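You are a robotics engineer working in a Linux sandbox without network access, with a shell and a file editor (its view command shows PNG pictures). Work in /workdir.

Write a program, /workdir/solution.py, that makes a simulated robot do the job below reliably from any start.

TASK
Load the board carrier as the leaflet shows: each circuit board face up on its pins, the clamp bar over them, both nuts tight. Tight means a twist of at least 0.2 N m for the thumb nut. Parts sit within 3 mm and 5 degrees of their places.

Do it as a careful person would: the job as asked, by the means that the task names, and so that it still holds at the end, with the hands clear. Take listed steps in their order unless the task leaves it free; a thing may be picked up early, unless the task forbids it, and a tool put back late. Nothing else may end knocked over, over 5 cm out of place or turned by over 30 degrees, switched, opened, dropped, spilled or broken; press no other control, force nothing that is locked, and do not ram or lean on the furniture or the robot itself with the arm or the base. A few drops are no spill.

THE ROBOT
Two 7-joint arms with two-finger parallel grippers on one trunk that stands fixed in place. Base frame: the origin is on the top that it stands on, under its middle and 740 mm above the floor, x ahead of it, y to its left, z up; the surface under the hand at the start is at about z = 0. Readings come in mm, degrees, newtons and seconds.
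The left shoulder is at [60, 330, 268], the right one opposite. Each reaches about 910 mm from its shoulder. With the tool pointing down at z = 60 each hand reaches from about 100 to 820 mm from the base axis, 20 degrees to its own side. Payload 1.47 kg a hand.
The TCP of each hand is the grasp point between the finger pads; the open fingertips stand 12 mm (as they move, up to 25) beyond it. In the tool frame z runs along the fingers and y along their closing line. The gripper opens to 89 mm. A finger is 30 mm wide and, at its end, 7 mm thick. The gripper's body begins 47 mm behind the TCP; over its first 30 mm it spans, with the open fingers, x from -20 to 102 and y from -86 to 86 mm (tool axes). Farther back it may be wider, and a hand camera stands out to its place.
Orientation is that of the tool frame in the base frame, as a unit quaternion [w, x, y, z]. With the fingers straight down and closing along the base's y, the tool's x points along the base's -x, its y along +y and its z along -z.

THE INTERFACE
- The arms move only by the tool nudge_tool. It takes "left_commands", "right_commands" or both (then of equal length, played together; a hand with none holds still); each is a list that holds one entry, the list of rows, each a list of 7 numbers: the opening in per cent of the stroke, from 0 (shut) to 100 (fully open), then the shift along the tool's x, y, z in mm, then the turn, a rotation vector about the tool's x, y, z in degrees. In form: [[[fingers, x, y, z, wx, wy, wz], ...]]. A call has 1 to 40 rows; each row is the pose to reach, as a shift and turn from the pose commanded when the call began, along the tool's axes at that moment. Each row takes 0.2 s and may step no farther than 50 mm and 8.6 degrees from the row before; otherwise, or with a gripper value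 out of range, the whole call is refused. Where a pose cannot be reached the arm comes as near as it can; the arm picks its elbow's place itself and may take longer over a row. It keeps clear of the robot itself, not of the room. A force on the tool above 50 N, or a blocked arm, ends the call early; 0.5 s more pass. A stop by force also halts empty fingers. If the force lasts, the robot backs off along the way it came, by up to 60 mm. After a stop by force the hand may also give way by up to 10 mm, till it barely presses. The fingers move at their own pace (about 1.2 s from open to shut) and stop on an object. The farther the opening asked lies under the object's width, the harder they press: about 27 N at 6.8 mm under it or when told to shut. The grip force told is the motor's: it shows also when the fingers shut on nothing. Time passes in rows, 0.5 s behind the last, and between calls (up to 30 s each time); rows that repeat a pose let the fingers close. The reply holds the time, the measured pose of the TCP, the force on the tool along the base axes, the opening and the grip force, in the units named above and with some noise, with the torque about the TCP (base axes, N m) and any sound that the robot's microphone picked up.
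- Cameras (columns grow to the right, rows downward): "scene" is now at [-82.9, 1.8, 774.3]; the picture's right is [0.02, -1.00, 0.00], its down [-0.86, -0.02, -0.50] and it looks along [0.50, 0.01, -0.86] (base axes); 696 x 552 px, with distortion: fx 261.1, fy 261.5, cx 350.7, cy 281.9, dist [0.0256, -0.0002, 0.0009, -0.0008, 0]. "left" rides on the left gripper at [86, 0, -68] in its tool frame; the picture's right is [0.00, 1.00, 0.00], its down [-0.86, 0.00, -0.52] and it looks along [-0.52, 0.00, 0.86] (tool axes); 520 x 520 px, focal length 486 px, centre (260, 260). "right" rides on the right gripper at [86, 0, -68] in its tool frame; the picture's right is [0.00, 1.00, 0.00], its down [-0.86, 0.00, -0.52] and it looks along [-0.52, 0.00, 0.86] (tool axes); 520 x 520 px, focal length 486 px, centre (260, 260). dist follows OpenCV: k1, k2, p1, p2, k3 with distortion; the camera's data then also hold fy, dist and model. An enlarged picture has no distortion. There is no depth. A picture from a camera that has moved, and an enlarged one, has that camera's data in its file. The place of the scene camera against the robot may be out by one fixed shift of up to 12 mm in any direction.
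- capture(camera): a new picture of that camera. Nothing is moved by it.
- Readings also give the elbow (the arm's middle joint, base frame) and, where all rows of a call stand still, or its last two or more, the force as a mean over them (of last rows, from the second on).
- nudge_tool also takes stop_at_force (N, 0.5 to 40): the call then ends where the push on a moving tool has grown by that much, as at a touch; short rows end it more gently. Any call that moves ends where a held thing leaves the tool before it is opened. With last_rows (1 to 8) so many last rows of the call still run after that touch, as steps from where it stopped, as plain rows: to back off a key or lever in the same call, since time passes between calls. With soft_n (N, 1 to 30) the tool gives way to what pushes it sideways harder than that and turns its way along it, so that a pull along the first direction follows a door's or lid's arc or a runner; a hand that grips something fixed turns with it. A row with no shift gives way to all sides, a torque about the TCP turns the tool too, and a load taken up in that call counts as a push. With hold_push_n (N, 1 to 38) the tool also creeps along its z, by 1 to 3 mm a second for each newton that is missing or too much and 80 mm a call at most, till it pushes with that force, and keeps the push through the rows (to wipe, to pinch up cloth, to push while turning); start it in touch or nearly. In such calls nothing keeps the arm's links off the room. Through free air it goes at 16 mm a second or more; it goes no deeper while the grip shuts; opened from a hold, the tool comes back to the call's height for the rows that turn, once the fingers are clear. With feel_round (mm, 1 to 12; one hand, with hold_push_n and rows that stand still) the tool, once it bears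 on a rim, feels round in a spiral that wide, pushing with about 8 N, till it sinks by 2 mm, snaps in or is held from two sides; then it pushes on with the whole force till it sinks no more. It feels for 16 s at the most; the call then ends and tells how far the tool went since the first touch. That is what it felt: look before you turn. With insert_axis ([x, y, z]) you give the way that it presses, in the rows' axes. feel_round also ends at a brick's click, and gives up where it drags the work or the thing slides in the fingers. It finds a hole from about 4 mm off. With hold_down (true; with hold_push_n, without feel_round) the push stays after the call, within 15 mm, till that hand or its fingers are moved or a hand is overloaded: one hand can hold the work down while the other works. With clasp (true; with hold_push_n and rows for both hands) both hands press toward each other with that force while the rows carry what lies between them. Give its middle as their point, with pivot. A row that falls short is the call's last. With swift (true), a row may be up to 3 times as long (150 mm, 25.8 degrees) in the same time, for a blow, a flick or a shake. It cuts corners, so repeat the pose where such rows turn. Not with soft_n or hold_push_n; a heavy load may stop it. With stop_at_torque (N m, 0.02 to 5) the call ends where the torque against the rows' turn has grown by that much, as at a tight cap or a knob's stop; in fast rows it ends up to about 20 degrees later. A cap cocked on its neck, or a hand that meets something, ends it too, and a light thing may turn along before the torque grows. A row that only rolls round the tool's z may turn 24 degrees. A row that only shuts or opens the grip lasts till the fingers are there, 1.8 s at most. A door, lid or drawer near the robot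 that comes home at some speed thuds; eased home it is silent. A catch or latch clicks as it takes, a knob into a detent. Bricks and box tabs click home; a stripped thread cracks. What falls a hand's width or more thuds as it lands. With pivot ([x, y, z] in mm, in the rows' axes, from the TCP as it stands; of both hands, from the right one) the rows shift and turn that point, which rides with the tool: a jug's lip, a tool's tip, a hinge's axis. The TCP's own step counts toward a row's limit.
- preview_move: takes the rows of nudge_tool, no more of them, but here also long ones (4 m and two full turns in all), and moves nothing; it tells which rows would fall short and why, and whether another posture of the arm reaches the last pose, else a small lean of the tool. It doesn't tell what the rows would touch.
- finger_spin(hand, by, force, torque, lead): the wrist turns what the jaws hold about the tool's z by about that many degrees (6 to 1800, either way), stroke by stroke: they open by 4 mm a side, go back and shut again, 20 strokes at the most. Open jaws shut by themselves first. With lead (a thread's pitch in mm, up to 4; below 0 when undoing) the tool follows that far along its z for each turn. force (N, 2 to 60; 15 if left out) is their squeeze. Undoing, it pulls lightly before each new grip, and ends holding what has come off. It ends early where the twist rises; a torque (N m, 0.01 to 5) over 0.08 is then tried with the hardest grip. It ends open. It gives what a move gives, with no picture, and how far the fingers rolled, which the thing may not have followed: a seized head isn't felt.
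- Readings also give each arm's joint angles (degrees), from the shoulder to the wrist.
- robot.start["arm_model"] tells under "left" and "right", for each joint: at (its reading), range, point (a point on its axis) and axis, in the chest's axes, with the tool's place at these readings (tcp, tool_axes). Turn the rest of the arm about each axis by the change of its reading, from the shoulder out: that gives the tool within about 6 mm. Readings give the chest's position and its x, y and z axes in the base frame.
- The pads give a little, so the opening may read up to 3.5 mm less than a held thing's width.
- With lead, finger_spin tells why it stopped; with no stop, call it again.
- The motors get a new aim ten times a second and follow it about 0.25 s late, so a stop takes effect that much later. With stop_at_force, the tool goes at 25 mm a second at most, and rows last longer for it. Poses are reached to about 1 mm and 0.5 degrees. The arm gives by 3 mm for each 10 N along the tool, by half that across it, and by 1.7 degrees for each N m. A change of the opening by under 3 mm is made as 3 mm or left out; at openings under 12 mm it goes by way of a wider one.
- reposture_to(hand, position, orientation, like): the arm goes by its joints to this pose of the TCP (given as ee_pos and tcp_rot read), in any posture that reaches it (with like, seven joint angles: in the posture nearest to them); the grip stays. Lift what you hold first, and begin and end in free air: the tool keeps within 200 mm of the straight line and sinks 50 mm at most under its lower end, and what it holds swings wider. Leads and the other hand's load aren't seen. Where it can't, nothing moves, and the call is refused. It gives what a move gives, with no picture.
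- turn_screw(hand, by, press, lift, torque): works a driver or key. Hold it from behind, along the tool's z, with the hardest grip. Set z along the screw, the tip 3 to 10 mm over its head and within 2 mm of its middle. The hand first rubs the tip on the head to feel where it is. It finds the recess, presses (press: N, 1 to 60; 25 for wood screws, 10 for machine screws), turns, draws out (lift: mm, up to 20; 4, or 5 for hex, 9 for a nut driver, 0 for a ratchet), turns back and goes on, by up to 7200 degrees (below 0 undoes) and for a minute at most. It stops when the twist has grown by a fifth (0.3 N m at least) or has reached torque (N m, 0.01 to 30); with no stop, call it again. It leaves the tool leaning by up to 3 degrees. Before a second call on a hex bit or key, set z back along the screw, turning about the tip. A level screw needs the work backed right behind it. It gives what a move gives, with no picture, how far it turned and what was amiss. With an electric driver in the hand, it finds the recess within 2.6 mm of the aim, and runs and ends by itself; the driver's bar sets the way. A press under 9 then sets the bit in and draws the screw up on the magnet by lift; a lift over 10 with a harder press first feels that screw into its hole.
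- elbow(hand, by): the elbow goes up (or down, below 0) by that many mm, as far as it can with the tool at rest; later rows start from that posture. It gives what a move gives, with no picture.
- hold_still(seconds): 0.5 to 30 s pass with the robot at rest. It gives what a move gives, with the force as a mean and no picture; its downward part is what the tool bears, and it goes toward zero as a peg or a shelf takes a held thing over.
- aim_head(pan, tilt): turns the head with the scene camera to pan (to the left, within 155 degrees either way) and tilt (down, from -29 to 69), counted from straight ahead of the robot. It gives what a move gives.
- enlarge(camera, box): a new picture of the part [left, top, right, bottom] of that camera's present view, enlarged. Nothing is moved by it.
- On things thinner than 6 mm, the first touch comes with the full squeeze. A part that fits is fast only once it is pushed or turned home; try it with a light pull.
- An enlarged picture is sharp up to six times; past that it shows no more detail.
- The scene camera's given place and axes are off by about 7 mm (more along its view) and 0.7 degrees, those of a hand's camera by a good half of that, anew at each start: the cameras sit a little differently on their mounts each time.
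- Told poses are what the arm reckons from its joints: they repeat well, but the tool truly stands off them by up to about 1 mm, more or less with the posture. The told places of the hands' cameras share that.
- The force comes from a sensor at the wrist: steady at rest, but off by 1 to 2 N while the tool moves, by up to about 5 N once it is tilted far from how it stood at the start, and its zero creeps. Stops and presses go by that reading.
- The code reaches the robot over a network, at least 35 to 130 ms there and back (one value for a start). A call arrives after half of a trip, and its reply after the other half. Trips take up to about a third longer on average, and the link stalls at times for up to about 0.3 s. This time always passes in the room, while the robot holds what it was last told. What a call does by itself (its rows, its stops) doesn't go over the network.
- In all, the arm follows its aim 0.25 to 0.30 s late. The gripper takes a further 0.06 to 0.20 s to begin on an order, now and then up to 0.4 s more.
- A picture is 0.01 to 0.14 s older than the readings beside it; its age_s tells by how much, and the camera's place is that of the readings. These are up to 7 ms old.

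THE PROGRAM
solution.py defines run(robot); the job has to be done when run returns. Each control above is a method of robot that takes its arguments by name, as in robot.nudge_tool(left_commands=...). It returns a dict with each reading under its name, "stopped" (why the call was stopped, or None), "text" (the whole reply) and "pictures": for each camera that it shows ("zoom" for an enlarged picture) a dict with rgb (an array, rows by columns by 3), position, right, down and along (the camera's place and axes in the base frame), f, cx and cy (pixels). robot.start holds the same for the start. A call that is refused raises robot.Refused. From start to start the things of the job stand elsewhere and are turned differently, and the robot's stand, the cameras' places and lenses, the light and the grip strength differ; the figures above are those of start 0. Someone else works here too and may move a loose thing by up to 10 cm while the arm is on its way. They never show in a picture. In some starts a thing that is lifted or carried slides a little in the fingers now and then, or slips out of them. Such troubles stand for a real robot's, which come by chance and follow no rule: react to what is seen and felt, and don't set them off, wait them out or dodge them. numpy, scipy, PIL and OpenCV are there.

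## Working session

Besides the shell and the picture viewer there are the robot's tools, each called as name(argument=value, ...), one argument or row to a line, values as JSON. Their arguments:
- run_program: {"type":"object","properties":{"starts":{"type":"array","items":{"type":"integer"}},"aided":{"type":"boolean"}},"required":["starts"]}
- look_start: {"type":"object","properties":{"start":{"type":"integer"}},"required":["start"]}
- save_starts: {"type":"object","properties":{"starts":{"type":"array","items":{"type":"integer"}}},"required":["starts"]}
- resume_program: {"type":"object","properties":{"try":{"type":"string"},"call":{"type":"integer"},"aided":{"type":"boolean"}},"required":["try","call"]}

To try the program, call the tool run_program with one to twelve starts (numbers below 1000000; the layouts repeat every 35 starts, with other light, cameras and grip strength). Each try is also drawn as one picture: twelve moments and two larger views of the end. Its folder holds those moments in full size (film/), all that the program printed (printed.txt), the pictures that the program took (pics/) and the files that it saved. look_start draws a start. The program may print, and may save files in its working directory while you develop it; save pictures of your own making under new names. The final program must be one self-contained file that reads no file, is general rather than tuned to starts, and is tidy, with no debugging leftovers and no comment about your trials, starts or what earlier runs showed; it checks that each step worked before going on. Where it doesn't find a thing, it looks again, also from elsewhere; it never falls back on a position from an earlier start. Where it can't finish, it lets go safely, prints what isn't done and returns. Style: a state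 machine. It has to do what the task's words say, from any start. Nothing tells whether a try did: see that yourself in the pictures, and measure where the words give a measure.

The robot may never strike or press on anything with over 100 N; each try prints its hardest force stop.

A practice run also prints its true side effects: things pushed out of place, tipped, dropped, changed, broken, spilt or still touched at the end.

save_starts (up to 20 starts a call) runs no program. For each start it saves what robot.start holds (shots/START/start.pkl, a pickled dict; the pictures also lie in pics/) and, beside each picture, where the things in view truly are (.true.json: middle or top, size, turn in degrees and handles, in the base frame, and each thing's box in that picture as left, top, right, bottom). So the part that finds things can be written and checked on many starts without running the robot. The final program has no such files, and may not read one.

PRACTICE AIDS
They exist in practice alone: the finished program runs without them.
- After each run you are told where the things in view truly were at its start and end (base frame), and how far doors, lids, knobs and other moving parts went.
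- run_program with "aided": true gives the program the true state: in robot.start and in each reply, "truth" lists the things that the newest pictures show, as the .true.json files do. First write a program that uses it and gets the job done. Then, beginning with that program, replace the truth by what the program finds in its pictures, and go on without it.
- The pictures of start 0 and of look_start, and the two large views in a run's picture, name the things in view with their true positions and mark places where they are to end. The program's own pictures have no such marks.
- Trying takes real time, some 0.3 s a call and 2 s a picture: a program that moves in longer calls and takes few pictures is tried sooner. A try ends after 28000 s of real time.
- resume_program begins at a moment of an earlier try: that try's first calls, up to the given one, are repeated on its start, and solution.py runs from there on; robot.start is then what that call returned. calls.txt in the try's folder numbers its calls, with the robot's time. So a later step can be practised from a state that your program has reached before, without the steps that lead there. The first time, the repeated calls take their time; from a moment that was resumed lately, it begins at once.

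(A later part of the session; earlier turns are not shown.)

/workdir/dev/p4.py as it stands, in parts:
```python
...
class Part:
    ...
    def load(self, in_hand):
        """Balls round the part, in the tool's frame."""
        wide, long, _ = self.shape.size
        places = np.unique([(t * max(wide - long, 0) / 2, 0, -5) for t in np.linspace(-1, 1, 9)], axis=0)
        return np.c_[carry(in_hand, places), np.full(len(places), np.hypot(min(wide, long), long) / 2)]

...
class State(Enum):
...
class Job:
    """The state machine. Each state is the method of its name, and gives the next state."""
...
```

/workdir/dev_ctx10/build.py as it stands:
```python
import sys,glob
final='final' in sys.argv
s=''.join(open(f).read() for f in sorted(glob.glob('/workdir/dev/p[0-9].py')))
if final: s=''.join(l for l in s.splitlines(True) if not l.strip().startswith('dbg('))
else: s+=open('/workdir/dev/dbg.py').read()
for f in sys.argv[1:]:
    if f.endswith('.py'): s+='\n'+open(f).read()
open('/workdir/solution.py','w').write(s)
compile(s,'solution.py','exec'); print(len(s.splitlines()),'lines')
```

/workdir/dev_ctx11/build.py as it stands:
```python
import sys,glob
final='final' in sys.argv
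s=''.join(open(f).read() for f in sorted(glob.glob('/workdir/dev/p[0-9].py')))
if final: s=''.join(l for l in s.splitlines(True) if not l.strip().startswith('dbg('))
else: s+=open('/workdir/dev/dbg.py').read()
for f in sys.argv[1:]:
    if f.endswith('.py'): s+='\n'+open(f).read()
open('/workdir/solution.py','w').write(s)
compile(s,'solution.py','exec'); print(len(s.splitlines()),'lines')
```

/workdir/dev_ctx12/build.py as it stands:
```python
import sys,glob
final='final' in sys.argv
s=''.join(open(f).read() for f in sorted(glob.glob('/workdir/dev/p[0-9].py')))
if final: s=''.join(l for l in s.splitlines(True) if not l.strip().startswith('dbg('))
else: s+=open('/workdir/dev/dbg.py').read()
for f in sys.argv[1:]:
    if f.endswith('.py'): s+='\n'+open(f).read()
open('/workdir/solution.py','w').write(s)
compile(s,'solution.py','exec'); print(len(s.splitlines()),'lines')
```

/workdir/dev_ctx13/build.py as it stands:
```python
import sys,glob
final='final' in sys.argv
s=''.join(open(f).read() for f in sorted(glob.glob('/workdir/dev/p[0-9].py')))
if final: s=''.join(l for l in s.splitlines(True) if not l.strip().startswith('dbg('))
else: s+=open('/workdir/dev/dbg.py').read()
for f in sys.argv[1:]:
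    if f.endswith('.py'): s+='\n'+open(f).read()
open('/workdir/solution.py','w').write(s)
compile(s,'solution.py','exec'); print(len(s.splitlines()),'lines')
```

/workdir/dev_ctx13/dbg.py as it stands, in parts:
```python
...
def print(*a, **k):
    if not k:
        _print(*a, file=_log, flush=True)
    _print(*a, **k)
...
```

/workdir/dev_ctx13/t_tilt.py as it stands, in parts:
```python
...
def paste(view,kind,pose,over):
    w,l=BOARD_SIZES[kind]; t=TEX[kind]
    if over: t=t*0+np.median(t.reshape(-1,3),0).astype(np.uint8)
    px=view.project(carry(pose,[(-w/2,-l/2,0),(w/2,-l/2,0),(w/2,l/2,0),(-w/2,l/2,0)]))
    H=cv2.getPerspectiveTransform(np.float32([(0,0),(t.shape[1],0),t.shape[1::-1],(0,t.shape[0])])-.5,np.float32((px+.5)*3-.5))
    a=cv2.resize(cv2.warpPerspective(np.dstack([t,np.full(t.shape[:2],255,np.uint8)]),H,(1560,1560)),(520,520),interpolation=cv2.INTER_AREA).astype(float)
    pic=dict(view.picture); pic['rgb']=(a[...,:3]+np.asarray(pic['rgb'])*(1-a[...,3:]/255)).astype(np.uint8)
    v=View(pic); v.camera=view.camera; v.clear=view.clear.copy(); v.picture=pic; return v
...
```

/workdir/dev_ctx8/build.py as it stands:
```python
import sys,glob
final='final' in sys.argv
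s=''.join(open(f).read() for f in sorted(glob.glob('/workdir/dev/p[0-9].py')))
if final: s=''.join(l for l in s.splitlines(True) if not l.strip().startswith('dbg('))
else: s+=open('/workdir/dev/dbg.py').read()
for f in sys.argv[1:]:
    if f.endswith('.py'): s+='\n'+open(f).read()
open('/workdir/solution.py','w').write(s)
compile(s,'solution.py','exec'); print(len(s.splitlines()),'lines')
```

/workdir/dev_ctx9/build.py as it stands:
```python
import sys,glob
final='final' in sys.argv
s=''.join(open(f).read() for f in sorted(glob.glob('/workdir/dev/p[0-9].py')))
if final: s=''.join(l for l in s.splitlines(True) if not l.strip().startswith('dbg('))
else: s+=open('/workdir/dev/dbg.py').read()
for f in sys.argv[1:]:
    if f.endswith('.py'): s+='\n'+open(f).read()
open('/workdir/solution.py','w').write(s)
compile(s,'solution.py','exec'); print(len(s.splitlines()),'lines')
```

```bash
cd /workdir && sed -n 100,185p dev/p4.py && sed -n 200,214p dev/p4.py && sed -n 452,765p dev/p4.py
```

```text
    @property
    def shape(self):
        return SHAPES[self.form or self.kind]

    @property
    def handling(self):
        return HANDLING[self.form or self.kind]

    def note(self, place, form):
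        self.place, self.form, self.seen = place, form, True
        self.home = place if self.home is None else self.home

    def grip(self, way, ground):
        """The grip with the hand at this yaw, lean and shift, as deep as the ground lets the fingers go."""
        (yaw, lean, shift), handling = way, self.handling
        width, length = self.shape.size[:2][::1 if yaw % 180 == 90 else -1]
        facing = pose_at(yaw=yaw) @ FINGERS_DOWN
        depth = min(handling.depth, handling.floor - 15 * abs(np.sin(np.radians(lean))))
        tips = pose_at(shift, 0, depth) @ turned([0, lean, 0])
        fingers = np.vstack([(FINGER + (0, width / 2, 0)) * (1, side, 1) for side in (-1, 1)])
        lift = max(ground.depths(carry(self.place @ facing @ tips, fingers)).max() / self.place[2, 2], 0)
        tips = raised(tips, -lift)

        # A fingertip's corner catches a low edge; its rounded end rides up over it.
        along, _, under = carry(tips, np.linspace((-15, 0, 0), (15, 0, 0), 31)).T
        beside = np.abs(along) < (length / 2 - 2 if self.shape.period else 4)
        bite = under[beside].max(initial=0) - (0 if lean and beside[under.argmax()] else 2)
        cost = np.inf
        if bite >= handling.least:
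            spare = (bite - handling.least) / max(handling.least / 3, 1)
            cost = (handling.yaws[yaw] + abs(lean - handling.leans[0]) / 4 + abs(shift) / 40
                    + 12 / (1 + spare) ** 2 + (along[beside & (under > 0)].mean() / 10) ** 2)
        return Grip(way, facing @ tips @ pose_at(z=-tip_reach(width)), width, handling.yaws[yaw] > 0, lift > 0, cost)

    def press(self, way):
        """The shut fingertips on the part's highest level, as a grip of no width."""
        (yaw, lean, shift), body = way, carry(self.place, self.shape.corners())
        tips = pose_at(*body[:, :2].mean(axis=0), body[:, 2].max(), yaw_of(self.place) + yaw) @ FINGERS_DOWN
        tool = tips @ pose_at(shift) @ turned([0, lean, 0]) @ pose_at(12 * np.sign(lean), 0, -tip_reach(0))
        return Grip(way, inverse(self.place) @ tool, 0, False, True, 40 + lean + 3 * (yaw % 180 > 0))

    def load(self, in_hand):
        """Balls round the part, in the tool's frame."""
        wide, long, _ = self.shape.size
        places = np.unique([(t * max(wide - long, 0) / 2, 0, -5) for t in np.linspace(-1, 1, 9)], axis=0)
        return np.c_[carry(in_hand, places), np.full(len(places), np.hypot(min(wide, long), long) / 2)]

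    def alike(self, pose):
        """This pose, and the others in which the part looks the same."""
        return [pose @ pose_at(yaw=yaw) for yaw in np.arange(0, 360, self.shape.period or 30)]

    def off(self, pose, other):
        """By how many mm and degrees two poses of the part differ."""
        step = min((as_step(inverse(other) @ each) for each in self.alike(pose)), key=lambda s: abs(s[5]))
        return np.linalg.norm(step[:3]), np.linalg.norm(step[3:] if self.shape.period else step[3:5])


def visit(pose, aside):
    """The tool's poses for work at a pose: where it looks from, the pose itself, and its way out."""
    return [pose @ pose_at(aside, 0, -LOOK_HEIGHT), pose, pose @ pose_at(z=-LOOK_HEIGHT)]


class State(Enum):
    SURVEY = auto()
    CALIBRATE = auto()
    LOCATE = auto()
    CHOOSE = auto()
    REVIEW = auto()
    HUNT = auto()
    APPROACH = auto()
    DRAG = auto()
    GRASP = auto()
    CARRY = auto()
    INSERT = auto()
    STAGE = auto()
    TURN_OVER = auto()
    WIND = auto()
    VERIFY = auto()
    RECOVER = auto()
    PUT_BACK = auto()
    FINISH = auto()


class Job:
    """The state machine. Each state is the method of its name, and gives the next state."""

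        self.free_twist = 0.0   # what the torque sensor reads with open fingers

    def run(self):
        while self.state is not State.FINISH and self.rig.readings['clock'] < MOST_TIME:
            dbg('state', self.state, self)
            step = self.state.name.lower()
            try:
                self.state = getattr(self, step)()
            except (Setback, cv2.error, np.linalg.LinAlgError) as setback:
                print(f'{step}: {setback}')
                self.setbacks += 1
                self.state = State.RECOVER if self.setbacks <= PATIENCE else State.FINISH
        dbg('state', State.FINISH, self)
        self.finish()


    def doubt(self, why):
        """Stop believing in the part's place."""
        self.part.seen = False
        self.misses.append((self.part.kind, self.part.place))
        return Setback(f'the {self.part.name} {why}')

    # ------------------------------------------------------------ taking

    def choose(self):
        waiting = [part for part in self.parts if not part.done] + [nut for nut in self.nuts if not nut.tight]
        if not waiting:
            return State.FINISH
        self.part = waiting[0]
        if self.part is self.bar and not self.reviewed:
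            return State.REVIEW
        if self.part.done:
            self.part.note(self.seat(self.part), self.part.kind)
        return State.APPROACH if self.part.seen else State.HUNT

    def on_stud(self, pose):
        return (self.part.form == 'nut' and apart(pose, self.seat(self.part)) < 9
                and tilt_of(pose) < 10 and BAR_TOP + 12 < pose[2, 3] < STUD_TOP + 25)

    def stroke_cost(self, arm, width, posture):
        """What it costs that a nut can't be turned far from this posture."""
        return -arm.free_roll(1, width + PLAY, posture) / 100

    def plan_delivery(self, arm, in_hand, width, goal, near):
        """The best plan for bringing the part, held thus, over a goal, and the pose it would get there."""
        choices, load = [], self.part.load(in_hand)
        for pose in self.part.alike(goal):
            plan = arm.plan(visit(pose @ inverse(in_hand), -30), width + PLAY, load, near)
            if plan:
                plan.cost += abs(plan.posture[6] - near[6]) / 200
                plan.cost += self.stroke_cost(arm, width, plan.posture) if self.on_stud(goal) else 0
                choices.append((plan, pose))
        return min(choices, key=lambda choice: choice[0].cost, default=(None, None))

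    def staging_place(self):
        return raised(self.seat(self.bar), NUT_TALL)

    def grips(self):
        """For each yaw and lean of the hand the best grip on the part, and its cost; the cheapest first."""
        part, handling, ground, best = self.part, self.part.handling, self.ground(), []
        tried = [way for way, place in self.tried if apart(place, part.place) < 8]
        for yaw, lean in product(handling.yaws, [0] if self.on_stud(part.place) else handling.leans):
            grips = [part.grip((yaw, lean, shift), ground) for shift in handling.shifts]
            best.append(min([(grip.cost + 5 * tried.count(grip.way), grip) for grip in grips], key=itemgetter(0)))
        if not self.on_stud(part.place):
            ways = [(yaw, lean, shift) for yaw in range(0, 360, 15) for lean, shift in PRESSES]
            best += [(grip.cost + 5 * tried.count(grip.way), grip) for grip in map(part.press, ways)]
        return sorted((pair for pair in best if pair[0] < np.inf), key=itemgetter(0))

    def onward_cost(self, arm, grip, posture):
        """What it costs to go on with the part from this grip and posture."""
        part = self.part
        if part.handling.flip or not grip.width:
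            return 0.0
        if self.on_stud(part.place):
            return self.stroke_cost(arm, grip.width, posture)
        goal = self.staging_place() if part.kind == 'nut' and grip.way[1] else self.seat(part)
        plan, _ = self.plan_delivery(arm, inverse(grip.pose), grip.width, goal, posture)
        return plan.cost if plan else np.inf

    def plan_pick(self):
        """Which arm takes the part, with what grip and by what plan. Dearer grips count only if need be."""
        part, choices, enough = self.part, [], np.inf
        for cost, grip in self.grips():
            if cost > enough:
                break
            grasp = part.place @ grip.pose
            for arm in self.arms:
                plan = arm.plan(visit(grasp, part.handling.aside), grip.opening)
                onward = self.onward_cost(arm, grip, plan.posture) if plan else np.inf
                if onward < np.inf:
                    effort = apart(grasp, arm.base) / 300 + 0.3 * (arm is not self.arm)
                    choices.append((cost + plan.cost + onward + effort, arm, grip, plan))
                    enough = min(enough, cost + max(plan.cost - 4, 1))
        if not choices:
            raise self.doubt('seems out of reach')
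        dbg('print', 'pick', [(round(float(c[0]), 1), c[1].side, c[2].way, round(float(c[2].cost), 1)) for c in sorted(choices, key=itemgetter(0))[:4]])
        return min(choices, key=itemgetter(0))[1:]

    def approach(self):
        """Go over the part and take a close look."""
        part, expected, form = self.part, self.part.place, self.part.form
        if len(self.tried) > MOST_TRIES:
            return State.FINISH
        self.arm, self.grip, plan = self.plan_pick()
        self.tried.append((self.grip.way, expected))
        self.arm.set_opening(self.grip.opening)
        self.arm.travel(plan)
        view = self.arm.look()
        if not self.sight(view, expected, 25):
            raise self.doubt("isn't where it was")
        if not part.shape.period:
            part.place = pose_at(*part.place[:3, 3], yaw_of(expected))
        part.place = min(part.alike(part.place), key=lambda pose: abs(wrap(yaw_of(pose) - yaw_of(expected))))
        if part.form != form or max(part.off(part.place, expected)) > 12:
            return State.APPROACH
        if part.kind != 'nut' and part.off(part.place, self.seat(part))[0] < 5 and self.is_seated(view):
            return State.VERIFY
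        if not self.grip.width:
            return State.DRAG
        planned, self.grip = self.grip, part.grip(self.grip.way, self.ground())
        return State.GRASP if self.grip.cost < planned.cost + 2 else State.APPROACH

    def way_out(self):
        """The shift, over ground that doesn't rise, after which the part lies most freely."""
        part, ground, choices = self.part, self.ground(), []
        under, ring = (carry(part.place, part.shape.underside(margin)) for margin in (0, 18))
        for heading, length in product(range(0, 360, 15), (20, 40)):
            shift = length * turn([0, 0, heading])[:, 0]
            sunk = [np.maximum(ground.depths(under + t * shift), 0).mean() for t in np.linspace(0, 1, 9)]
            crowding = np.maximum(ground.depths(ring + shift), 0).mean()
            spot = pose_at(*shift) @ level(part.place, SAFE_HEIGHT)
            room = min(120, self.rig.room.clearance(np.r_[spot[:3, 3], 0][None]),
                       *(apart(spot, arm.base) - BASE_RADIUS for arm in self.arms))
            choices.append((3 * max(sunk) + crowding + length / 200 - room / 60, shift))
        dbg('print', 'ways out', [(round(float(c), 2), s.round()) for c, s in sorted(choices, key=itemgetter(0))[:4]])
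        return sorted(choices, key=itemgetter(0))[len(self.tried) // 3][1]

    def drag(self):
        """Press on a part that can't be gripped where it lies, and draw it into the open."""
        arm, part, shift = self.arm, self.part, pose_at(*self.way_out())
        edge, middle = (part.place @ part.press(way).pose for way in (self.grip.way, (*self.grip.way[:2], 0)))
        arm.set_opening(0)
        arm.glide(raised(edge, 8))
        arm.move(raised(middle, 8), 1)      # as far as the robot's own body lets it
        if not arm.move(raised(arm.aim, -22), 2, stop_at_force=4):
            raise self.doubt("isn't felt")
        arm.move(raised(arm.aim, -1.5))
        arm.move(shift @ arm.aim, 4, stop_at_force=15)
        arm.rise(SAFE_HEIGHT)
        part.place, part.seen, self.unsearched = shift @ part.place, False, []
        return State.HUNT

    def grasp(self):
        arm, part, grip, handling = self.arm, self.part, self.grip, self.part.handling
        grasp = part.place @ grip.pose
        arm.glide(grasp @ pose_at(z=-24))
        if arm.move(grasp @ pose_at(z=2.5 * grip.grounded), 3, stop_at_force=4):
            arm.move(raised(arm.aim, -2))   # so that the tips stay down as they close
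        view = arm.look()
        sighting = fit(part.shape, part.place, [view], handling.lying, 4.0)
        dbg('fit', 'between', part.shape, sighting, view)
        if sighting.score < handling.fair or part.off(sighting.pose, part.place)[0] > 4:
            raise Setback(f'the {part.name} has been moved')
        self.in_hand = inverse(arm.pose) @ part.place
        self.in_hand[1, 3] = 0
        corners = carry(inverse(self.in_hand), [(x, 0, tip_reach(grip.width)) for x in (-15, 15)])
        dbg('print', 'bite', -corners[:, 2].min())
        if -corners[:, 2].min() < handling.least - 2:
            raise Setback(f"the fingers can't get down beside the {part.name}")
        self.squeeze()
        self.unsearched = []
        if self.on_stud(part.place):
            return State.WIND
        arm.load = part.load(self.in_hand)
        if arm.move(raised(arm.aim, 14), 5, stop_at_force=30 if grip.grounded else 7):
            arm.load = arm.load[:0]
            raise Setback(f"the {part.name} doesn't come free")
        arm.glide(arm.aim @ pose_at(z=12 - LOOK_HEIGHT), 12)
        if handling.flip:
            return State.TURN_OVER
        return State.STAGE if part.kind == 'nut' and tilt_of(self.in_hand) > 3 else State.CARRY

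    def is_gripped(self):
        return abs(self.arm.opening - self.grip.width) < 4

    def squeeze(self):
        self.free_twist = self.arm.reading('ft_torque')[2]
        self.arm.set_opening(self.grip.width - PLAY)
        if not self.is_gripped():
            raise Setback(f"the {self.part.name} isn't between the fingers")

    def let_go(self):
        self.arm.set_opening(self.grip.opening)
        self.arm.load = self.arm.load[:0]
        self.arm.glide(self.arm.aim @ pose_at(z=-LOOK_HEIGHT))

    # ------------------------------------------------------------ fitting

    def bring(self, goal):
        """Carry the part over a goal. Gives the pose that it is to get there."""
        plan, pose = self.plan_delivery(self.arm, self.in_hand, self.grip.width, goal, self.arm.posture)
        if plan is None:
            raise Setback(f"the {self.part.name} can't be brought to its place")
        self.arm.travel(plan)
        return pose

    def lower(self, goal, entry):
        """Lower the held part to a goal till it touches. Gives how far over the goal it stays."""
        target = goal @ inverse(self.in_hand)
        self.arm.glide(raised(target, entry + 4))
        self.arm.move(raised(target, -2.5), 1.5, stop_at_force=5)
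        if not self.is_gripped():
            raise Setback(f'the {self.part.name} has slipped out')
        height = (self.arm.pose @ self.in_hand)[2, 3] - goal[2, 3]
        dbg('print', 'height', height)
        return height

    def measure_hold(self, view):
        """See how the part now sits in the fingers."""
        part, held = self.part, None
        unusual = self.grip.grounded or self.grip.endwise
        for slide, reach in product([0] if part.kind == 'bar' else [0, 5, -5, 10, -10], (1.8, 4.0, 9.0)):
            start = self.arm.pose @ pose_at(x=slide) @ self.in_hand
            sighting = fit(part.shape, start, [view], ANYHOW if unusual else part.handling.gripped, reach)
            if held is None or sighting.score > held.score + 0.04:
                held = sighting
        dbg('fit', 'held', part.shape, held, view)
        dbg('print', 'slid', as_step(inverse(self.arm.pose @ self.in_hand) @ held.pose))
        if held.score < HELD or not self.is_gripped():
            raise Setback(f"the {part.name} isn't seen in the hand")
        self.in_hand = inverse(self.arm.pose) @ held.pose
        view.hide(carry(held.pose, part.shape.corners(2)))

    def measure_carrier(self, view):
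        sighting = fit(self.carrier_shape(), self.carrier, [view], RESTING, 6.0)
        dbg('fit', 'carrier', self.carrier_shape(), sighting, view)
        if sighting.score < 0.55:
            raise Setback("the carrier isn't where it was")
        self.carrier = level(sighting.pose, sighting.pose[2, 3])

    def carry(self):
        self.bring(self.seat(self.part))
        return State.INSERT

    def insert(self):
        arm, part = self.arm, self.part
        view = arm.look()
        self.measure_hold(view)
        self.measure_carrier(view)
        if part.kind == 'nut' and (tilt_of(self.in_hand) > 4 or abs(self.in_hand[0, 3]) > 2):
            return State.STAGE
        heading = yaw_of(arm.pose @ self.in_hand)
        seat = min(part.alike(self.seat(part)), key=lambda pose: abs(wrap(yaw_of(pose) - heading)))
        height = self.lower(seat, part.handling.entry)
        if part.kind == 'nut':
            if not 1.5 < height < part.handling.entry + 2.5:
                raise Setback(f"the {part.name} doesn't find its stud")
            arm.move(raised(arm.aim, -0.8))
            part.place, arm.load = raised(seat, height), arm.load[:0]
            return State.WIND
        # Held by its ends, a board stops with a finger on its pad, and slides down its pins by itself.
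        enough = part.handling.entry + 2 if self.grip.endwise else SEATED
        if height > enough:
            self.measure_hold(arm.look())
            height = (arm.pose @ self.in_hand)[2, 3] - seat[2, 3]
        for x, y, yaw in FEELS:
            if height > enough:
                height = self.lower(seat @ pose_at(x, y, 0, yaw), height - 2)
        if height > (BAR_THREADED if part is self.bar else enough):
            raise Setback(f"the {part.name} doesn't go down")
        self.let_go()
        part.place = seat
        return State.VERIFY

    def set_down(self, goal):
        pose = self.bring(goal)
        self.lower(pose, 8)
        self.let_go()
        self.part.place = pose

    def stage(self):
        """Set a nut that is held askew down on the bar, to take it again upright."""
        self.set_down(self.staging_place())
        return State.APPROACH

    def clear_spots(self):
        """The poses on the bench in which there is room for the part, the nearest first."""
        ground, (_, _, right, left) = self.ground(), self.bench()
        patch = self.part.shape.underside(28)[::3] * (1, 1, 0) + (0, 0, 2)
        spots = [pose_at(x, y, 0, yaw) for x, y, yaw in product(
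            range(200, 640, 40), np.arange(right + 120, left - 80, 40), range(0, 360, 45))]
        for spot in sorted(spots, key=lambda spot: apart(spot, self.arm.aim)):
            points = carry(spot, patch)
            if ground.depths(points).max() < 0 < self.rig.room.clearance(np.c_[points, np.full(len(points), 30)]):
                yield spot

    def plan_tipping(self):
        """Where the hand tips the held part over, just above a clear spot, and the plan for getting there."""
        arm, part, choices = self.arm, self.part, []
        spots = list(islice(self.clear_spots(), 160)) + (part.alike(level(part.home, 0)) if part is self.bar else [])
        roll, lean = part.handling.flip
        for spot, side in product(spots, {roll, -roll}):
            leaning = FINGERS_DOWN @ turned([side, lean, 0])
            held = leaning @ self.in_hand
            height = max(-carry(held, part.shape.corners())[:, 2].min(), 20)
            for gap in (-2, 8, 18, 30):
                pose = spot @ pose_at(*-held[:2, 3], height + gap) @ leaning
                plan = arm.plan([raised(pose, LOOK_HEIGHT), pose], STROKE, arm.load)
                if plan:
                    way = min(arm.way_cost([arm.posture, plan.posture]), 30)
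                    choices.append((plan.cost + way + gap + apart(pose, arm.aim) / 150, plan, pose))
                    break
        if not choices:
            raise Setback(f'there is no room to turn the {part.name} over')
        dbg('print', 'tipping', [(round(float(c[0]), 1), round(c[1].cost, 1), c[2][:3, 3].round(), c[1].posture.round()) for c in sorted(choices, key=itemgetter(0))[:3]])
        return sorted(choices, key=itemgetter(0))[self.setbacks % len(choices)][1:]

    def turn_over(self):
        """Tip a part that lies the wrong way over, by leaning the hand far, and let it go."""
        arm, part = self.arm, self.part
        plan, pose = self.plan_tipping()
        arm.travel(plan)
        arm.glide(raised(pose, 16))
        arm.move(pose, 2, stop_at_force=4)
        part.place, part.seen = level(arm.pose @ self.in_hand, HANDLING[part.kind].tops[0]), False
        arm.set_opening(self.grip.opening + PLAY)
        arm.load = arm.load[:0]
        arm.glide(raised(arm.aim @ pose_at(z=-20), 3))
```

```bash
cd /workdir && for d in runs/0*_start*; do s=${d##*start}; if [ $((s % 35)) -eq 33 ]; then echo $d $(tail -1 $d/printed.txt | cut -c1-60); grep -A1 "APPROACH small board on pad 3" $d/log.txt 2>/dev/null | cut -c1-220 | head -4; fi; done
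```

```text
runs/042_start278 The carrier is loaded.
STATE APPROACH small board on pad 3 t=119 call 70
   pick [(11.8, 'right', (-90, 0, 0), 0.4)]
runs/055_start418 Not done: the small board on pad 3 isn't in place; the squar
```

```bash
cd /workdir && cat > dev/x22.py <<'EOF'
# practice: stop after the first drag, or once the first nut is started
_drag=Job.drag
def _d(self):
    _drag(self); return State.FINISH
Job.drag=_d
_verify=Job.verify
def _v(self):
    s=_verify(self); return State.FINISH if self.part.kind=='nut' else s
Job.verify=_v
EOF
python dev/build.py dev/x22.py
```

```text
1979 lines
```

run_program(
  starts=[418,415,404],
)

```text
start 418: the program ran to its end; ended at 423 s after 263 calls; force stops 0; side effects: none; picture: runs/056_start418/film.png
truly, at the start (base frame, mm): board carrier middle [222.0, -26.0, 20.0], turned 84.0 degrees; narrow circuit board middle [292.0, 333.0, 16.0], turned -93.0 degrees; large circuit board middle [364.0, -307.0, 16.0], turned -90.0 degrees; small circuit board middle [196.0, 339.0, 16.0], turned -93.0 degrees; square circuit board middle [287.0, 249.0, 16.0], turned -93.0 degrees; square circuit board middle [460.0, -306.0, 16.0], turned 90.0 degrees; narrow circuit board middle [365.0, -391.0, 16.0], turned 90.0 degrees; large circuit board middle [192.0, 255.0, 16.0], turned 87.0 degrees; small circuit board middle [461.0, -390.0, 16.0], turned 90.0 degrees; clamp bar middle [460.0, -44.0, 6.0], turned -90.0 degrees; thumb nut middle [442.0, 329.0, 9.0], turned 91.0 degrees; thumb nut middle [406.0, 39.0, 9.0], turned -21.0 degrees; board rest middle [412.0, -349.0, 8.0], turned -90.0 degrees; leaflet middle [616.0, 53.0, 133.0], turned -94.0 degrees; board rest middle [242.0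, 294.0, 8.0], turned -93.0 degrees
truly, at the end (base frame, mm): board carrier middle [222.0, -26.0, 20.0], turned 84.0 degrees; narrow circuit board middle [167.0, -130.0, 22.0], turned 84.0 degrees; large circuit board middle [175.0, -60.0, 22.0], turned 84.0 degrees; small circuit board middle [192.0, 8.0, 22.0], turned 84.0 degrees; square circuit board middle [199.0, 78.0, 22.0], turned 84.0 degrees; square circuit board middle [244.0, -130.0, 22.0], turned -96.0 degrees; narrow circuit board middle [263.0, -61.0, 22.0], turned -96.0 degrees; large circuit board middle [270.0, 8.0, 22.0], turned -96.0 degrees; small circuit board middle [266.0, 79.0, 22.0], turned -96.0 degrees; clamp bar middle [223.0, -26.0, 29.0], turned -96.0 degrees; thumb nut middle [442.0, 329.0, 9.0], turned 91.0 degrees; thumb nut middle [207.0, -171.0, 45.0], turned -7.0 degrees
grasp: the first nut has been moved
approach: the first nut isn't where it was
Not done: the second nut isn't in place; the first nut isn't tight

start 415: the program ran to its end; ended at 418 s after 273 calls; force stops 0; side effects: none; picture: runs/056_start415/film.png
truly, at the start (base frame, mm): board carrier middle [337.0, 72.0, 20.0], turned -88.0 degrees; narrow circuit board middle [359.0, 387.0, 16.0], turned -119.0 degrees; large circuit board middle [231.0, -186.0, 16.0], turned -121.0 degrees; square circuit board middle [318.0, 314.0, 16.0], turned -119.0 degrees; square circuit board middle [313.0, -235.0, 16.0], turned 59.0 degrees; narrow circuit board middle [187.0, -258.0, 16.0], turned 59.0 degrees; large circuit board middle [234.0, 360.0, 16.0], turned 61.0 degrees; small circuit board middle [270.0, -307.0, 16.0], turned 59.0 degrees; clamp bar middle [471.0, 11.0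, 6.0], turned -87.0 degrees; thumb nut middle [478.0, 387.0, 9.0], turned -140.0 degrees; thumb nut middle [596.0, -188.0, 9.0], turned 81.0 degrees; board rest middle [297.0, 374.0, 8.0], turned -119.0 degrees; leaflet middle [643.0, 74.0, 133.0], turned -84.0 degrees; board rest middle [250.0, -246.0, 8.0], turned -121.0 degrees
truly, at the end (base frame, mm): board carrier middle [337.0, 72.0, 20.0], turned -88.0 degrees; narrow circuit board middle [378.0, 182.0, 22.0], turned -88.0 degrees; large circuit board middle [380.0, 112.0, 22.0], turned -89.0 degrees; small circuit board middle [371.0, 42.0, 22.0], turned -88.0 degrees; square circuit board middle [373.0, -28.0, 22.0], turned -89.0 degrees; square circuit board middle [301.0, 172.0, 22.0], turned 92.0 degrees; narrow circuit board middle [292.0, 102.0, 22.0], turned 92.0 degrees; large circuit board middle [294.0, 32.0, 22.0], turned 92.0 degrees; small circuit board middle [307.0, -38.0, 22.0], turned 91.0 degrees; clamp bar middle [337.0, 72.0, 29.0], turned -89.0 degrees; thumb nut middle [333.0, 218.0, 45.0], turned 111.0 degrees; thumb nut middle [596.0, -188.0, 9.0], turned 81.0 degrees
grasp: the clamp bar has been moved
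approach: the clamp bar isn't where it was
Not done: the second nut isn't in place; the first nut isn't tight

start 404: the program ran to its end; ended at 407 s after 261 calls; force stops 0; side effects: none; picture: runs/056_start404/film.png
truly, at the start (base frame, mm): board carrier middle [285.0, 17.0, 20.0], turned -83.0 degrees; narrow circuit board middle [321.0, 338.0, 16.0], turned -87.0 degrees; large circuit board middle [275.0, -217.0, 16.0], turned -88.0 degrees; small circuit board middle [225.0, 333.0, 16.0], turned -87.0 degrees; square circuit board middle [326.0, 255.0, 16.0], turned -87.0 degrees; square circuit board middle [371.0, -213.0, 16.0], turned 92.0 degrees; narrow circuit board middle [278.0, -301.0, 16.0], turned 92.0 degrees; large circuit board middle [230.0, 249.0, 16.0], turned 93.0 degrees; small circuit board middle [374.0, -297.0, 16.0], turned 92.0 degrees; clamp bar middle [444.0, 47.0, 6.0], turned -89.0 degrees; thumb nut middle [468.0, 365.0, 9.0], turned 3.0 degrees; thumb nut middle [277.0, -390.0, 9.0], turned 22.0 degrees; leaflet middle [607.0, -11.0, 133.0], turned -94.0 degrees; board rest middle [325.0, -257.0, 8.0], turned -88.0 degrees; board rest middle [275.0, 294.0, 8.0], turned -87.0 degrees
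truly, at the end (base frame, mm): board carrier middle [285.0, 17.0, 20.0], turned -83.0 degrees; narrow circuit board middle [315.0, 131.0, 22.0], turned -83.0 degrees; large circuit board middle [324.0, 61.0, 22.0], turned -83.0 degrees; small circuit board middle [322.0, -9.0, 22.0], turned -83.0 degrees; square circuit board middle [331.0, -79.0, 22.0], turned -83.0 degrees; square circuit board middle [240.0, 114.0, 22.0], turned 97.0 degrees; narrow circuit board middle [238.0, 43.0, 22.0], turned 97.0 degrees; large circuit board middle [246.0, -27.0, 22.0], turned 97.0 degrees; small circuit board middle [266.0, -95.0, 22.0], turned 97.0 degrees; clamp bar middle [285.0, 18.0, 29.0], turned -83.0 degrees; thumb nut middle [267.0, 162.0, 45.0], turned -8.0 degrees; thumb nut middle [277.0, -390.0, 9.0], turned 22.0 degrees
Not done: the second nut isn't in place; the first nut isn't tight
```

```bash
cd /workdir && cp final_candidate.py solution.py; grep -A14 "APPROACH small board on pad 3" runs/056_start418/log.txt | cut -c1-200 | head -24; ls dev/t_*.py | tr '\n' ' '; grep -n "def plan" -A62 dev/p3.py | sed -n 1,110p
```

```text
STATE APPROACH small board on pad 3 t=115 call 69
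   pick [(12.0, 'right', (-90, 0, 0), 0.4)]
   grip 43.0 -> 42.8 0.0 F [-0.7  0.   0.1] 
   go left [493. 254. 478.] q [ 70.   0. -60.  75.   0. 105.   0.] dq 36.3 err [-0.28 -0.3  -0.47 -0.1   0.12 -0.02] 
   go right [196. 339.  94.] q [78. 52.  1. 62. -1. 66. 82.] dq 0.4 err [ 0.98  0.11 -0.08 -0.18  0.09 -0.05] 
   move [195.5 339.1  93.7] err [ 0.97 -0.16 -0.12 -0.18  0.09 -0.05] F [-0.9 -0.2 -0.1] T [ 0.04 -0.13  0.  ] o 42.8  
   cands v021_right [('small', 196, 339, 16, 0, 1.0, 1.0)]
   fit small v021_right [195.68 338.82  16.6 ] yaw -93.28 tilt 0.00 score 1.00 seen 1.00
STATE GRASP small board on pad 3 t=123 call 74
   move [195.7 338.8  57.7] err [-0.18  0.58  0.   -0.23  0.12 -0.18] F [-0.4  0.   0. ] T [ 0.01 -0.05  0.  ] o 42.8  
   move [195.7 338.8  33.7] err [-0.28  0.28  0.3  -0.23  0.12 -0.18] F [-0.5 -0.1 -0.2] T [ 0.02 -0.07  0.  ] o 42.8  
   fit between v022_right [195.38 338.46  16.29] yaw -93.28 tilt 0.27 score 1.00 seen 1.00
   bite 7.2305966232872905
   grip 25.0 -> 34.1 20.4 F [-0.6 -0.3  0. ] 
   move [195.7 338.8  47.7] err [-0.48  0.08 -0.2  -0.23  0.12 -0.18] F [-0.7 -0.2 -0.1] T [ 0.04 -0.1  -0.01] o 34.1  
dev/t_base.py dev/t_cal.py dev/t_dark.py dev/t_dry.py dev/t_flip.py dev/t_grip.py dev/t_joint.py dev/t_joint2.py dev/t_kin.py dev/t_model.py dev/t_nut.py dev/t_nut2.py dev/t_nuteval.py dev/t_nutfeat.py dev/t_nutset.py dev/t_over.py dev/t_reach.py dev/t_rest.py dev/t_ride.py dev/t_scene.py dev/t_scores.py dev/t_sight.py dev/t_slips.py dev/t_survey.py dev/t_tilt.py dev/t_tip.py dev/t_wide.py dev/t_wind.py 236:    def plan(self, poses, opening, load=np.zeros((0, 4)), near=None):
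237-        """The best posture for the first pose from which the others are in easy reach, or None."""
238-        first, cost = self.options(poses[0], opening, load)
239-        weights = np.array([0.2, 1, 0.2, 1, 2, 1, 0.0])
240-        for pose in poses[1:]:
241-            postures, more = self.options(pose, opening, load)
242-            if not len(first) or not len(postures):
243-                return None
244-            changes = np.abs(first[:, None] - postures) @ weights
245-            cost = cost + more[changes.argmin(axis=1)] + (np.maximum(changes.min(axis=1) - 40, 0) / 10) ** 2
246-        if not np.isfinite(cost).any():
247-            return None
248-        change = np.abs(first - (self.posture if near is None else near))
249-        best = np.argmin(cost / len(poses) + change[:, :3].sum(axis=1) / 150)
250-        return Plan(float(cost[best] / len(poses)), first[best])
251-
252-    def way_cost(self, postures):
253-        """What a way through these postures costs; infinite if it isn't clear."""
254-        path = np.vstack([np.linspace(a, b, int(np.abs(b - a).max() / 4) + 3)
255-                          for a, b in zip(postures, postures[1:])])
256-        room, tools = self.clearance(path, self.opening, self.load, self.other.posture)
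257-        heights = tools[:, 2, 3]
258-        if room.min() < min(LEAST_ROOM, room[0] - 1) or heights.min() < min(heights[0], heights[-1]) - 5:
259-            return np.inf
260-        rise = heights.max() - max(heights[0], heights[-1]) if len(self.load) else 0
261-        return len(postures) + (max(min(35, room[0], room[-1]) - room.min(), 0) / 8) ** 2 + rise / 20
262-
263-    def stop_off(self, posture, pull, height):
264-        """A posture like this one, with the tool at a height and drawn toward the open middle."""
265-        pose = self.chain.forward(posture[None])[0][0]
266-        pose[:2, 3] += pull * ((350, 60 * self.out) - pose[:2, 3])
267-        pose[2, 3] = height
268-        postures, cost = self.options(pose, self.opening, self.load)
269-        if not np.isfinite(cost).any():
270-            return posture
271-        return postures[np.argmin(cost + np.abs(postures - posture).sum(axis=1) / 25)]
272-
273-    def route(self, goal):
274-        """The postures by which to get to the goal."""
275-        start = self.posture
276-        if self.way_cost([start, goal]) < 3:
277-            return [goal]
278-        ends = self.chain.forward(np.array([start, goal]))[0][:, 2, 3]
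279-        ways = [[goal]]
280-        for shares in ([0.5], [0.3, 0.7], [0.05, 0.5, 0.95]):
281-            ways += [[self.stop_off(start + t * (goal - start), pull, np.interp(t, (0, 1), ends) + lift)
282-                      for t in shares] + [goal] for pull in (0, 0.3, 0.7) for lift in (5, 60, 180)]
283-            costs = [self.way_cost([start] + way) for way in ways]
284-            if min(costs) < len(shares) + 5:
285-                break
286-        if not np.isfinite(min(costs)):
287-            raise Setback(f'the {self.side} arm has no clear way')
288-        return ways[int(np.argmin(costs))]
289-
290-    def reposture(self, posture):
291-        """Go by the joints to a posture. If that is refused, come down on it from above, or go in two legs."""
292-        pose = self.chain.forward(posture[None])[0][0]
293-        orientation = np.roll(Rotation.from_matrix(pose[:3, :3]).as_quat(), 1).tolist()
294-        for lift in (0, 15, 35, 70):
295-            try:
296-                reply = self.rig.call('reposture_to', hand=self.side, orientation=orientation,
297-                                      position=raised(pose, lift)[:3, 3].tolist(), like=posture.tolist())
298-            except Setback:
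```

```bash
cd /workdir && python - <<'EOF'
import glob,json
from PIL import Image
fs=[f for f in sorted(glob.glob('runs/055_start418/pics/*_right.png')+glob.glob('runs/055_start418/pics/*_left.png')) if 70<=int(f.split('/')[-1][:3])<=260]
print([f.split('/')[-1] for f in fs])
W=Image.new('RGB',(4*330,3*330))
for i,f in enumerate(fs[:12]):
    W.paste(Image.open(f).resize((330,330)),(i%4*330,i//4*330))
    j=json.load(open(f[:-3]+'json')); print(f.split('/')[-1],[round(x) for x in j['position']],[round(x,2) for x in j['along']])
W.save('/workdir/m418.png')
EOF
```

```text
['072_left.png', '080_left.png', '086_left.png', '092_right.png', '108_left.png', '116_right.png', '133_left.png', '141_right.png', '157_left.png', '165_right.png', '180_left.png', '188_right.png', '204_left.png', '211_right.png', '227_left.png', '234_right.png', '249_left.png', '257_right.png']
072_left.png [278, -309, 99] [0.52, 0.01, -0.86]
080_left.png [230, -67, 165] [-0.51, 0.06, -0.86]
086_left.png [260, -66, 164] [-0.52, 0.03, -0.86]
092_right.png [283, 334, 169] [-0.51, 0.02, -0.86]
108_left.png [392, 396, 277] [-0.49, -0.18, -0.86]
116_right.png [284, 355, 166] [-0.51, -0.11, -0.86]
133_left.png [397, 396, 277] [-0.49, -0.18, -0.85]
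141_right.png [284, 310, 167] [-0.49, 0.16, -0.86]
157_left.png [399, 406, 278] [-0.48, -0.17, -0.86]
165_right.png [290, 333, 167] [-0.52, 0.03, -0.86]
180_left.png [401, 406, 276] [-0.49, -0.18, -0.85]
188_right.png [281, 377, 167] [-0.46, -0.24, -0.86]
```

View /workdir/m418.png

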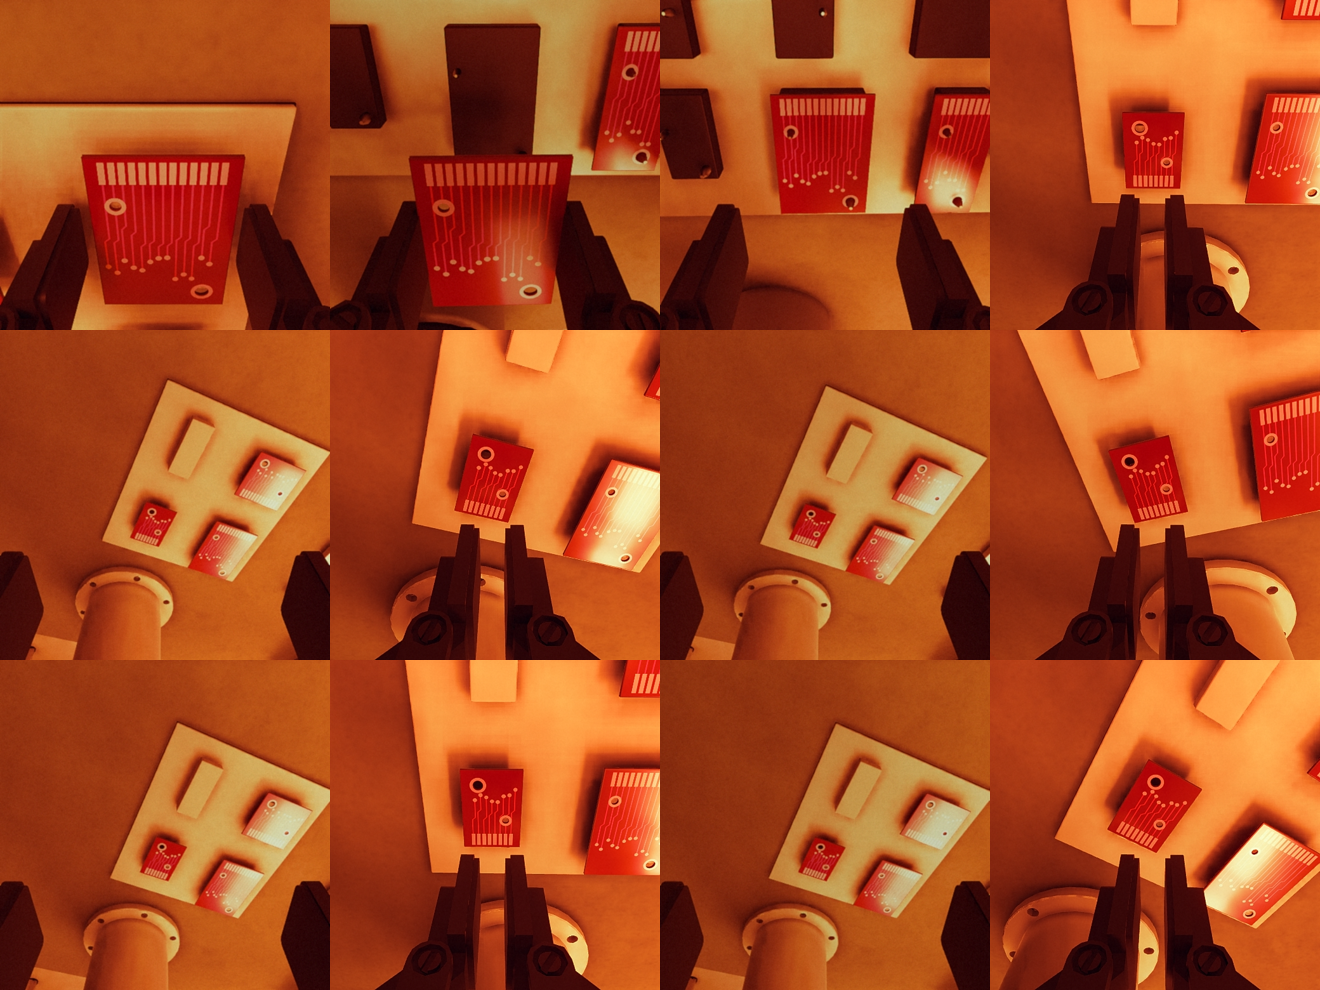

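```bash
cd /workdir && sed -n 175,236p dev/p3.py; sed -n 300,370p dev/p3.py; cat dev/t_reach.py | head -50
```

```text
        return float(self.reading('opening'))

    @property
    def pose(self):
        pose = np.eye(4)
        pose[:3, :3] = Rotation.from_quat(np.roll(self.reading('tcp_rot'), -1)).as_matrix()
        pose[:3, 3] = self.reading('ee_pos')
        return pose

    def body(self, postures, opening, load):
        """The tool's poses, and balls round the arm's trunk end, its middle, the hand and the fingers."""
        tools, points, axes = self.chain.forward(np.atleast_2d(postures))
        shoulder, top, elbow, wrist = (points[:, i] for i in (1, 2, 3, 4))
        plate, housing, cuff = (self.out * d * axes[:, i] for i, d in ((1, -75), (3, 78), (5, 68)))
        upper, fore = top - shoulder, axes[:, 4] * -self.out

        def on_arm(*pairs):
            return np.stack([np.c_[place, np.full(len(place), radius)] for place, radius in pairs], 1)

        def on_tool(*groups):
            balls = np.vstack(groups)
            places = balls[:, :3] @ tools[:, :3, :3].transpose(0, 2, 1) + tools[:, None, :3, 3]
            return np.concatenate([places, np.broadcast_to(balls[:, 3:], (*places.shape[:2], 1))], -1)

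        trunk = on_arm(*[(shoulder - (0, 0, down), BASE_RADIUS) for down in (0, 60, 120, 180, 240)],
                       *[(shoulder + plate + t * upper, 58) for t in (0, 0.22, 0.44)],
                       *[(shoulder + t * upper, 50) for t in (0.55, 0.78)])
        middle = on_arm((top, 50), (elbow, 52), (elbow + housing, 62),
                        ((elbow + housing + wrist - 240 * fore) / 2, 55),
                        *[(wrist - back * fore, 46) for back in (0, 130, 190, 250)],
                        (wrist + cuff, 46), (wrist + 0.8 * cuff - 70 * fore, 40))
        finger, knuckle = opening / 2 + 6, 40 + 0.3 * opening
        hand = on_tool([(0, s * knuckle, -62, 20) for s in (-1, 1)], [(3, s * 25, -75, 32) for s in (-1, 1)],
                       [(0, s * 16, -120, 38) for s in (-1, 1)], [(90, 0, -72, 26), (55, 0, -105, 16)],
                       [(0, 0, -168, 42), (0, -55, -162, 14), (0, 0, -210, 45), (0, 0, -250, 45)])
        fingers = on_tool([(x, s * finger, z, 12) for s in (-1, 1) for x in (-7, 7) for z in (12, -8)],
                          [(0, s * (finger + 3), -28, 19) for s in (-1, 1)], load)
        return tools, trunk, middle, hand, fingers

    def balls(self, posture):
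        return np.vstack([group[0] for group in self.body(posture, self.opening, self.load)[1:]])

    def clearance(self, postures, opening, load, other_posture):
        """The least room that each posture leaves, and the tool's poses."""
        tools, trunk, middle, hand, fingers = self.body(postures, opening, load)
        high, end = np.concatenate([middle, hand], 1), np.concatenate([hand, fingers], 1)
        moving = np.concatenate([trunk[:, 5:], middle, end], 1)
        return np.minimum.reduce([
            self.rig.room.clearance(moving), gaps(end, trunk), gaps(moving, self.other.balls(other_posture)),
            2 * self.rig.room.headroom(high)]), tools

    def options(self, pose, opening, load):
        """The postures that reach a pose while the other arm is parked, and what each costs."""
        postures = self.chain.postures(pose)
        if not len(postures):
            return postures, np.zeros(0)
        room, _ = self.clearance(postures, opening, load, PARKED)
        beyond = np.maximum(np.abs(postures[:, [0, 2, 3, 6]]) - (120, 100, 164, 125), 0) / (20, 20, 5, 20)
        cost = (postures[:, 4] / 30) ** 2 + (np.maximum(50 - room, 0) / 14) ** 2 + (beyond ** 2).sum(axis=1)
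        return postures, np.where(room > LEAST_ROOM, cost, np.inf)

    def plan(self, poses, opening, load=np.zeros((0, 4)), near=None):
                continue
            dbg('go', self, posture, pose, reply)
            self.aim = self.pose if reply['stopped'] else raised(pose, lift)
            if reply['stopped']:
                raise Setback(f'the {self.side} arm was stopped: {reply["stopped"]}')
            if lift:
                self.glide(pose)
            return
        if np.abs(posture - self.posture).max() < 30:
            raise Setback(f'the {self.side} arm finds no way')
        self.reposture((self.posture + posture) / 2)
        self.reposture(posture)

    def go(self, goal):
        for posture in self.route(goal):
            self.reposture(posture)

    def park(self):
        parked = self.chain.forward(PARKED[None])[0][0]
        if np.abs(self.pose - parked).max() > 20 or np.abs(self.posture - PARKED)[3:].max() > 10:
            self.go(PARKED)

    def travel(self, plan):
        """Make way with the other arm and go to a planned posture."""
        self.other.park()
        self.go(plan.posture)
        self.rig.call('hold_still', seconds=0.5)
        dbg('move', self, self.aim, self.rig.readings)

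    def nudge(self, steps, **options):
        rows = [[self.fingers, *map(float, step)] for step in steps]
        return self.rig.call('nudge_tool', **{f'{self.side}_commands': [rows]}, **options)

    def move(self, target, pace=20.0, **options):
        """Go straight to a pose nearby, `pace` mm a row. Gives why it stopped short, or None."""
        start = self.aim
        step = as_step(inverse(start) @ target)
        count = int(np.clip(np.ceil(max(np.linalg.norm(step[:3]) / pace, np.linalg.norm(step[3:]) / 6)), 1, 38))
        reply = self.nudge(np.outer([*np.arange(1, count + 1) / count, 1], step), **options)
        dbg('move', self, target, reply)
        self.aim = target
        if reply['stopped']:
            share = step[:3] @ (inverse(start) @ self.pose)[:3, 3] / max(step[:3] @ step[:3], 1e-6)
            self.aim = start @ stepped(np.eye(4), np.clip(share, 0, 1) * step)
        if np.linalg.norm(self.aim[:3, 3] - self.pose[:3, 3]) > 3:
            self.aim = self.pose
        return reply['stopped']

    def glide(self, target, pace=20.0):
        """Go straight to a pose nearby through free air."""
        stopped = self.move(target, pace)
        if stopped or np.linalg.norm(self.pose[:3, 3] - target[:3, 3]) > 6:
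            raise Setback(f'the {self.side} hand fell short: {stopped}')

    def rise(self, height):
        """Go up to a height: straight or, where the arm can't, on a slant toward the middle of the bench."""
        for slant in np.sign(400 - self.aim[0, 3]) * np.array([0, 0.5, 1.5]):
            lack = height - self.aim[2, 3]
            if lack > 1 and self.move(pose_at(slant * lack, 0, lack) @ self.aim):
                break
        if self.pose[2, 3] < height - 6:
            raise Setback(f"the {self.side} hand can't get up")

    def free_roll(self, sense, opening, posture):
        """How far the hand can roll about its z from a posture: clockwise for 1, back for -1."""
        angles = np.arange(0.0, 2 * ROLL_LIMIT, 5)
        postures = posture - np.outer(angles, np.eye(7)[6]) * self.out * sense
        room, _ = self.clearance(postures, opening, self.load[:0], PARKED)
        free = (room > min(LEAST_ROOM, room[0] - 0.2)) & (-self.out * sense * postures[:, 6] <= ROLL_LIMIT)
        return float(angles[np.argmin(np.r_[free[1:], False])])

import sys,re; sys.path.insert(0,'/workdir/dev')
from off import *
def first_reach(run):
    st=None; out=[]
    for l in open(f'/workdir/runs/{run}/log.txt'):
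        m=re.match(r'STATE (\w+) (.*) t=\d+ call (\d+)',l)
        if m: st=int(m[3])
        if 'out of reach' in l: out.append(st)
    return out
if __name__=='__main__':
  for run in sys.argv[1:]:
    for call in first_reach(run)[:2]:
        job=restore(run,call); p=job.part
        print(run,call,p.form,'in carrier',as_step(inverse(job.carrier)@p.place))
        g=job.grips()
        try: r=job.plan_pick(); r=(r[0].side,r[1].way,r[1].width)
        except Setback as e: r=str(e)
        job.tried=[]
        print('   ',[(x.way,round(float(c),1)) for c,x in g[:4]],r,'out',job.way_out()@job.carrier[:3,:3])
```

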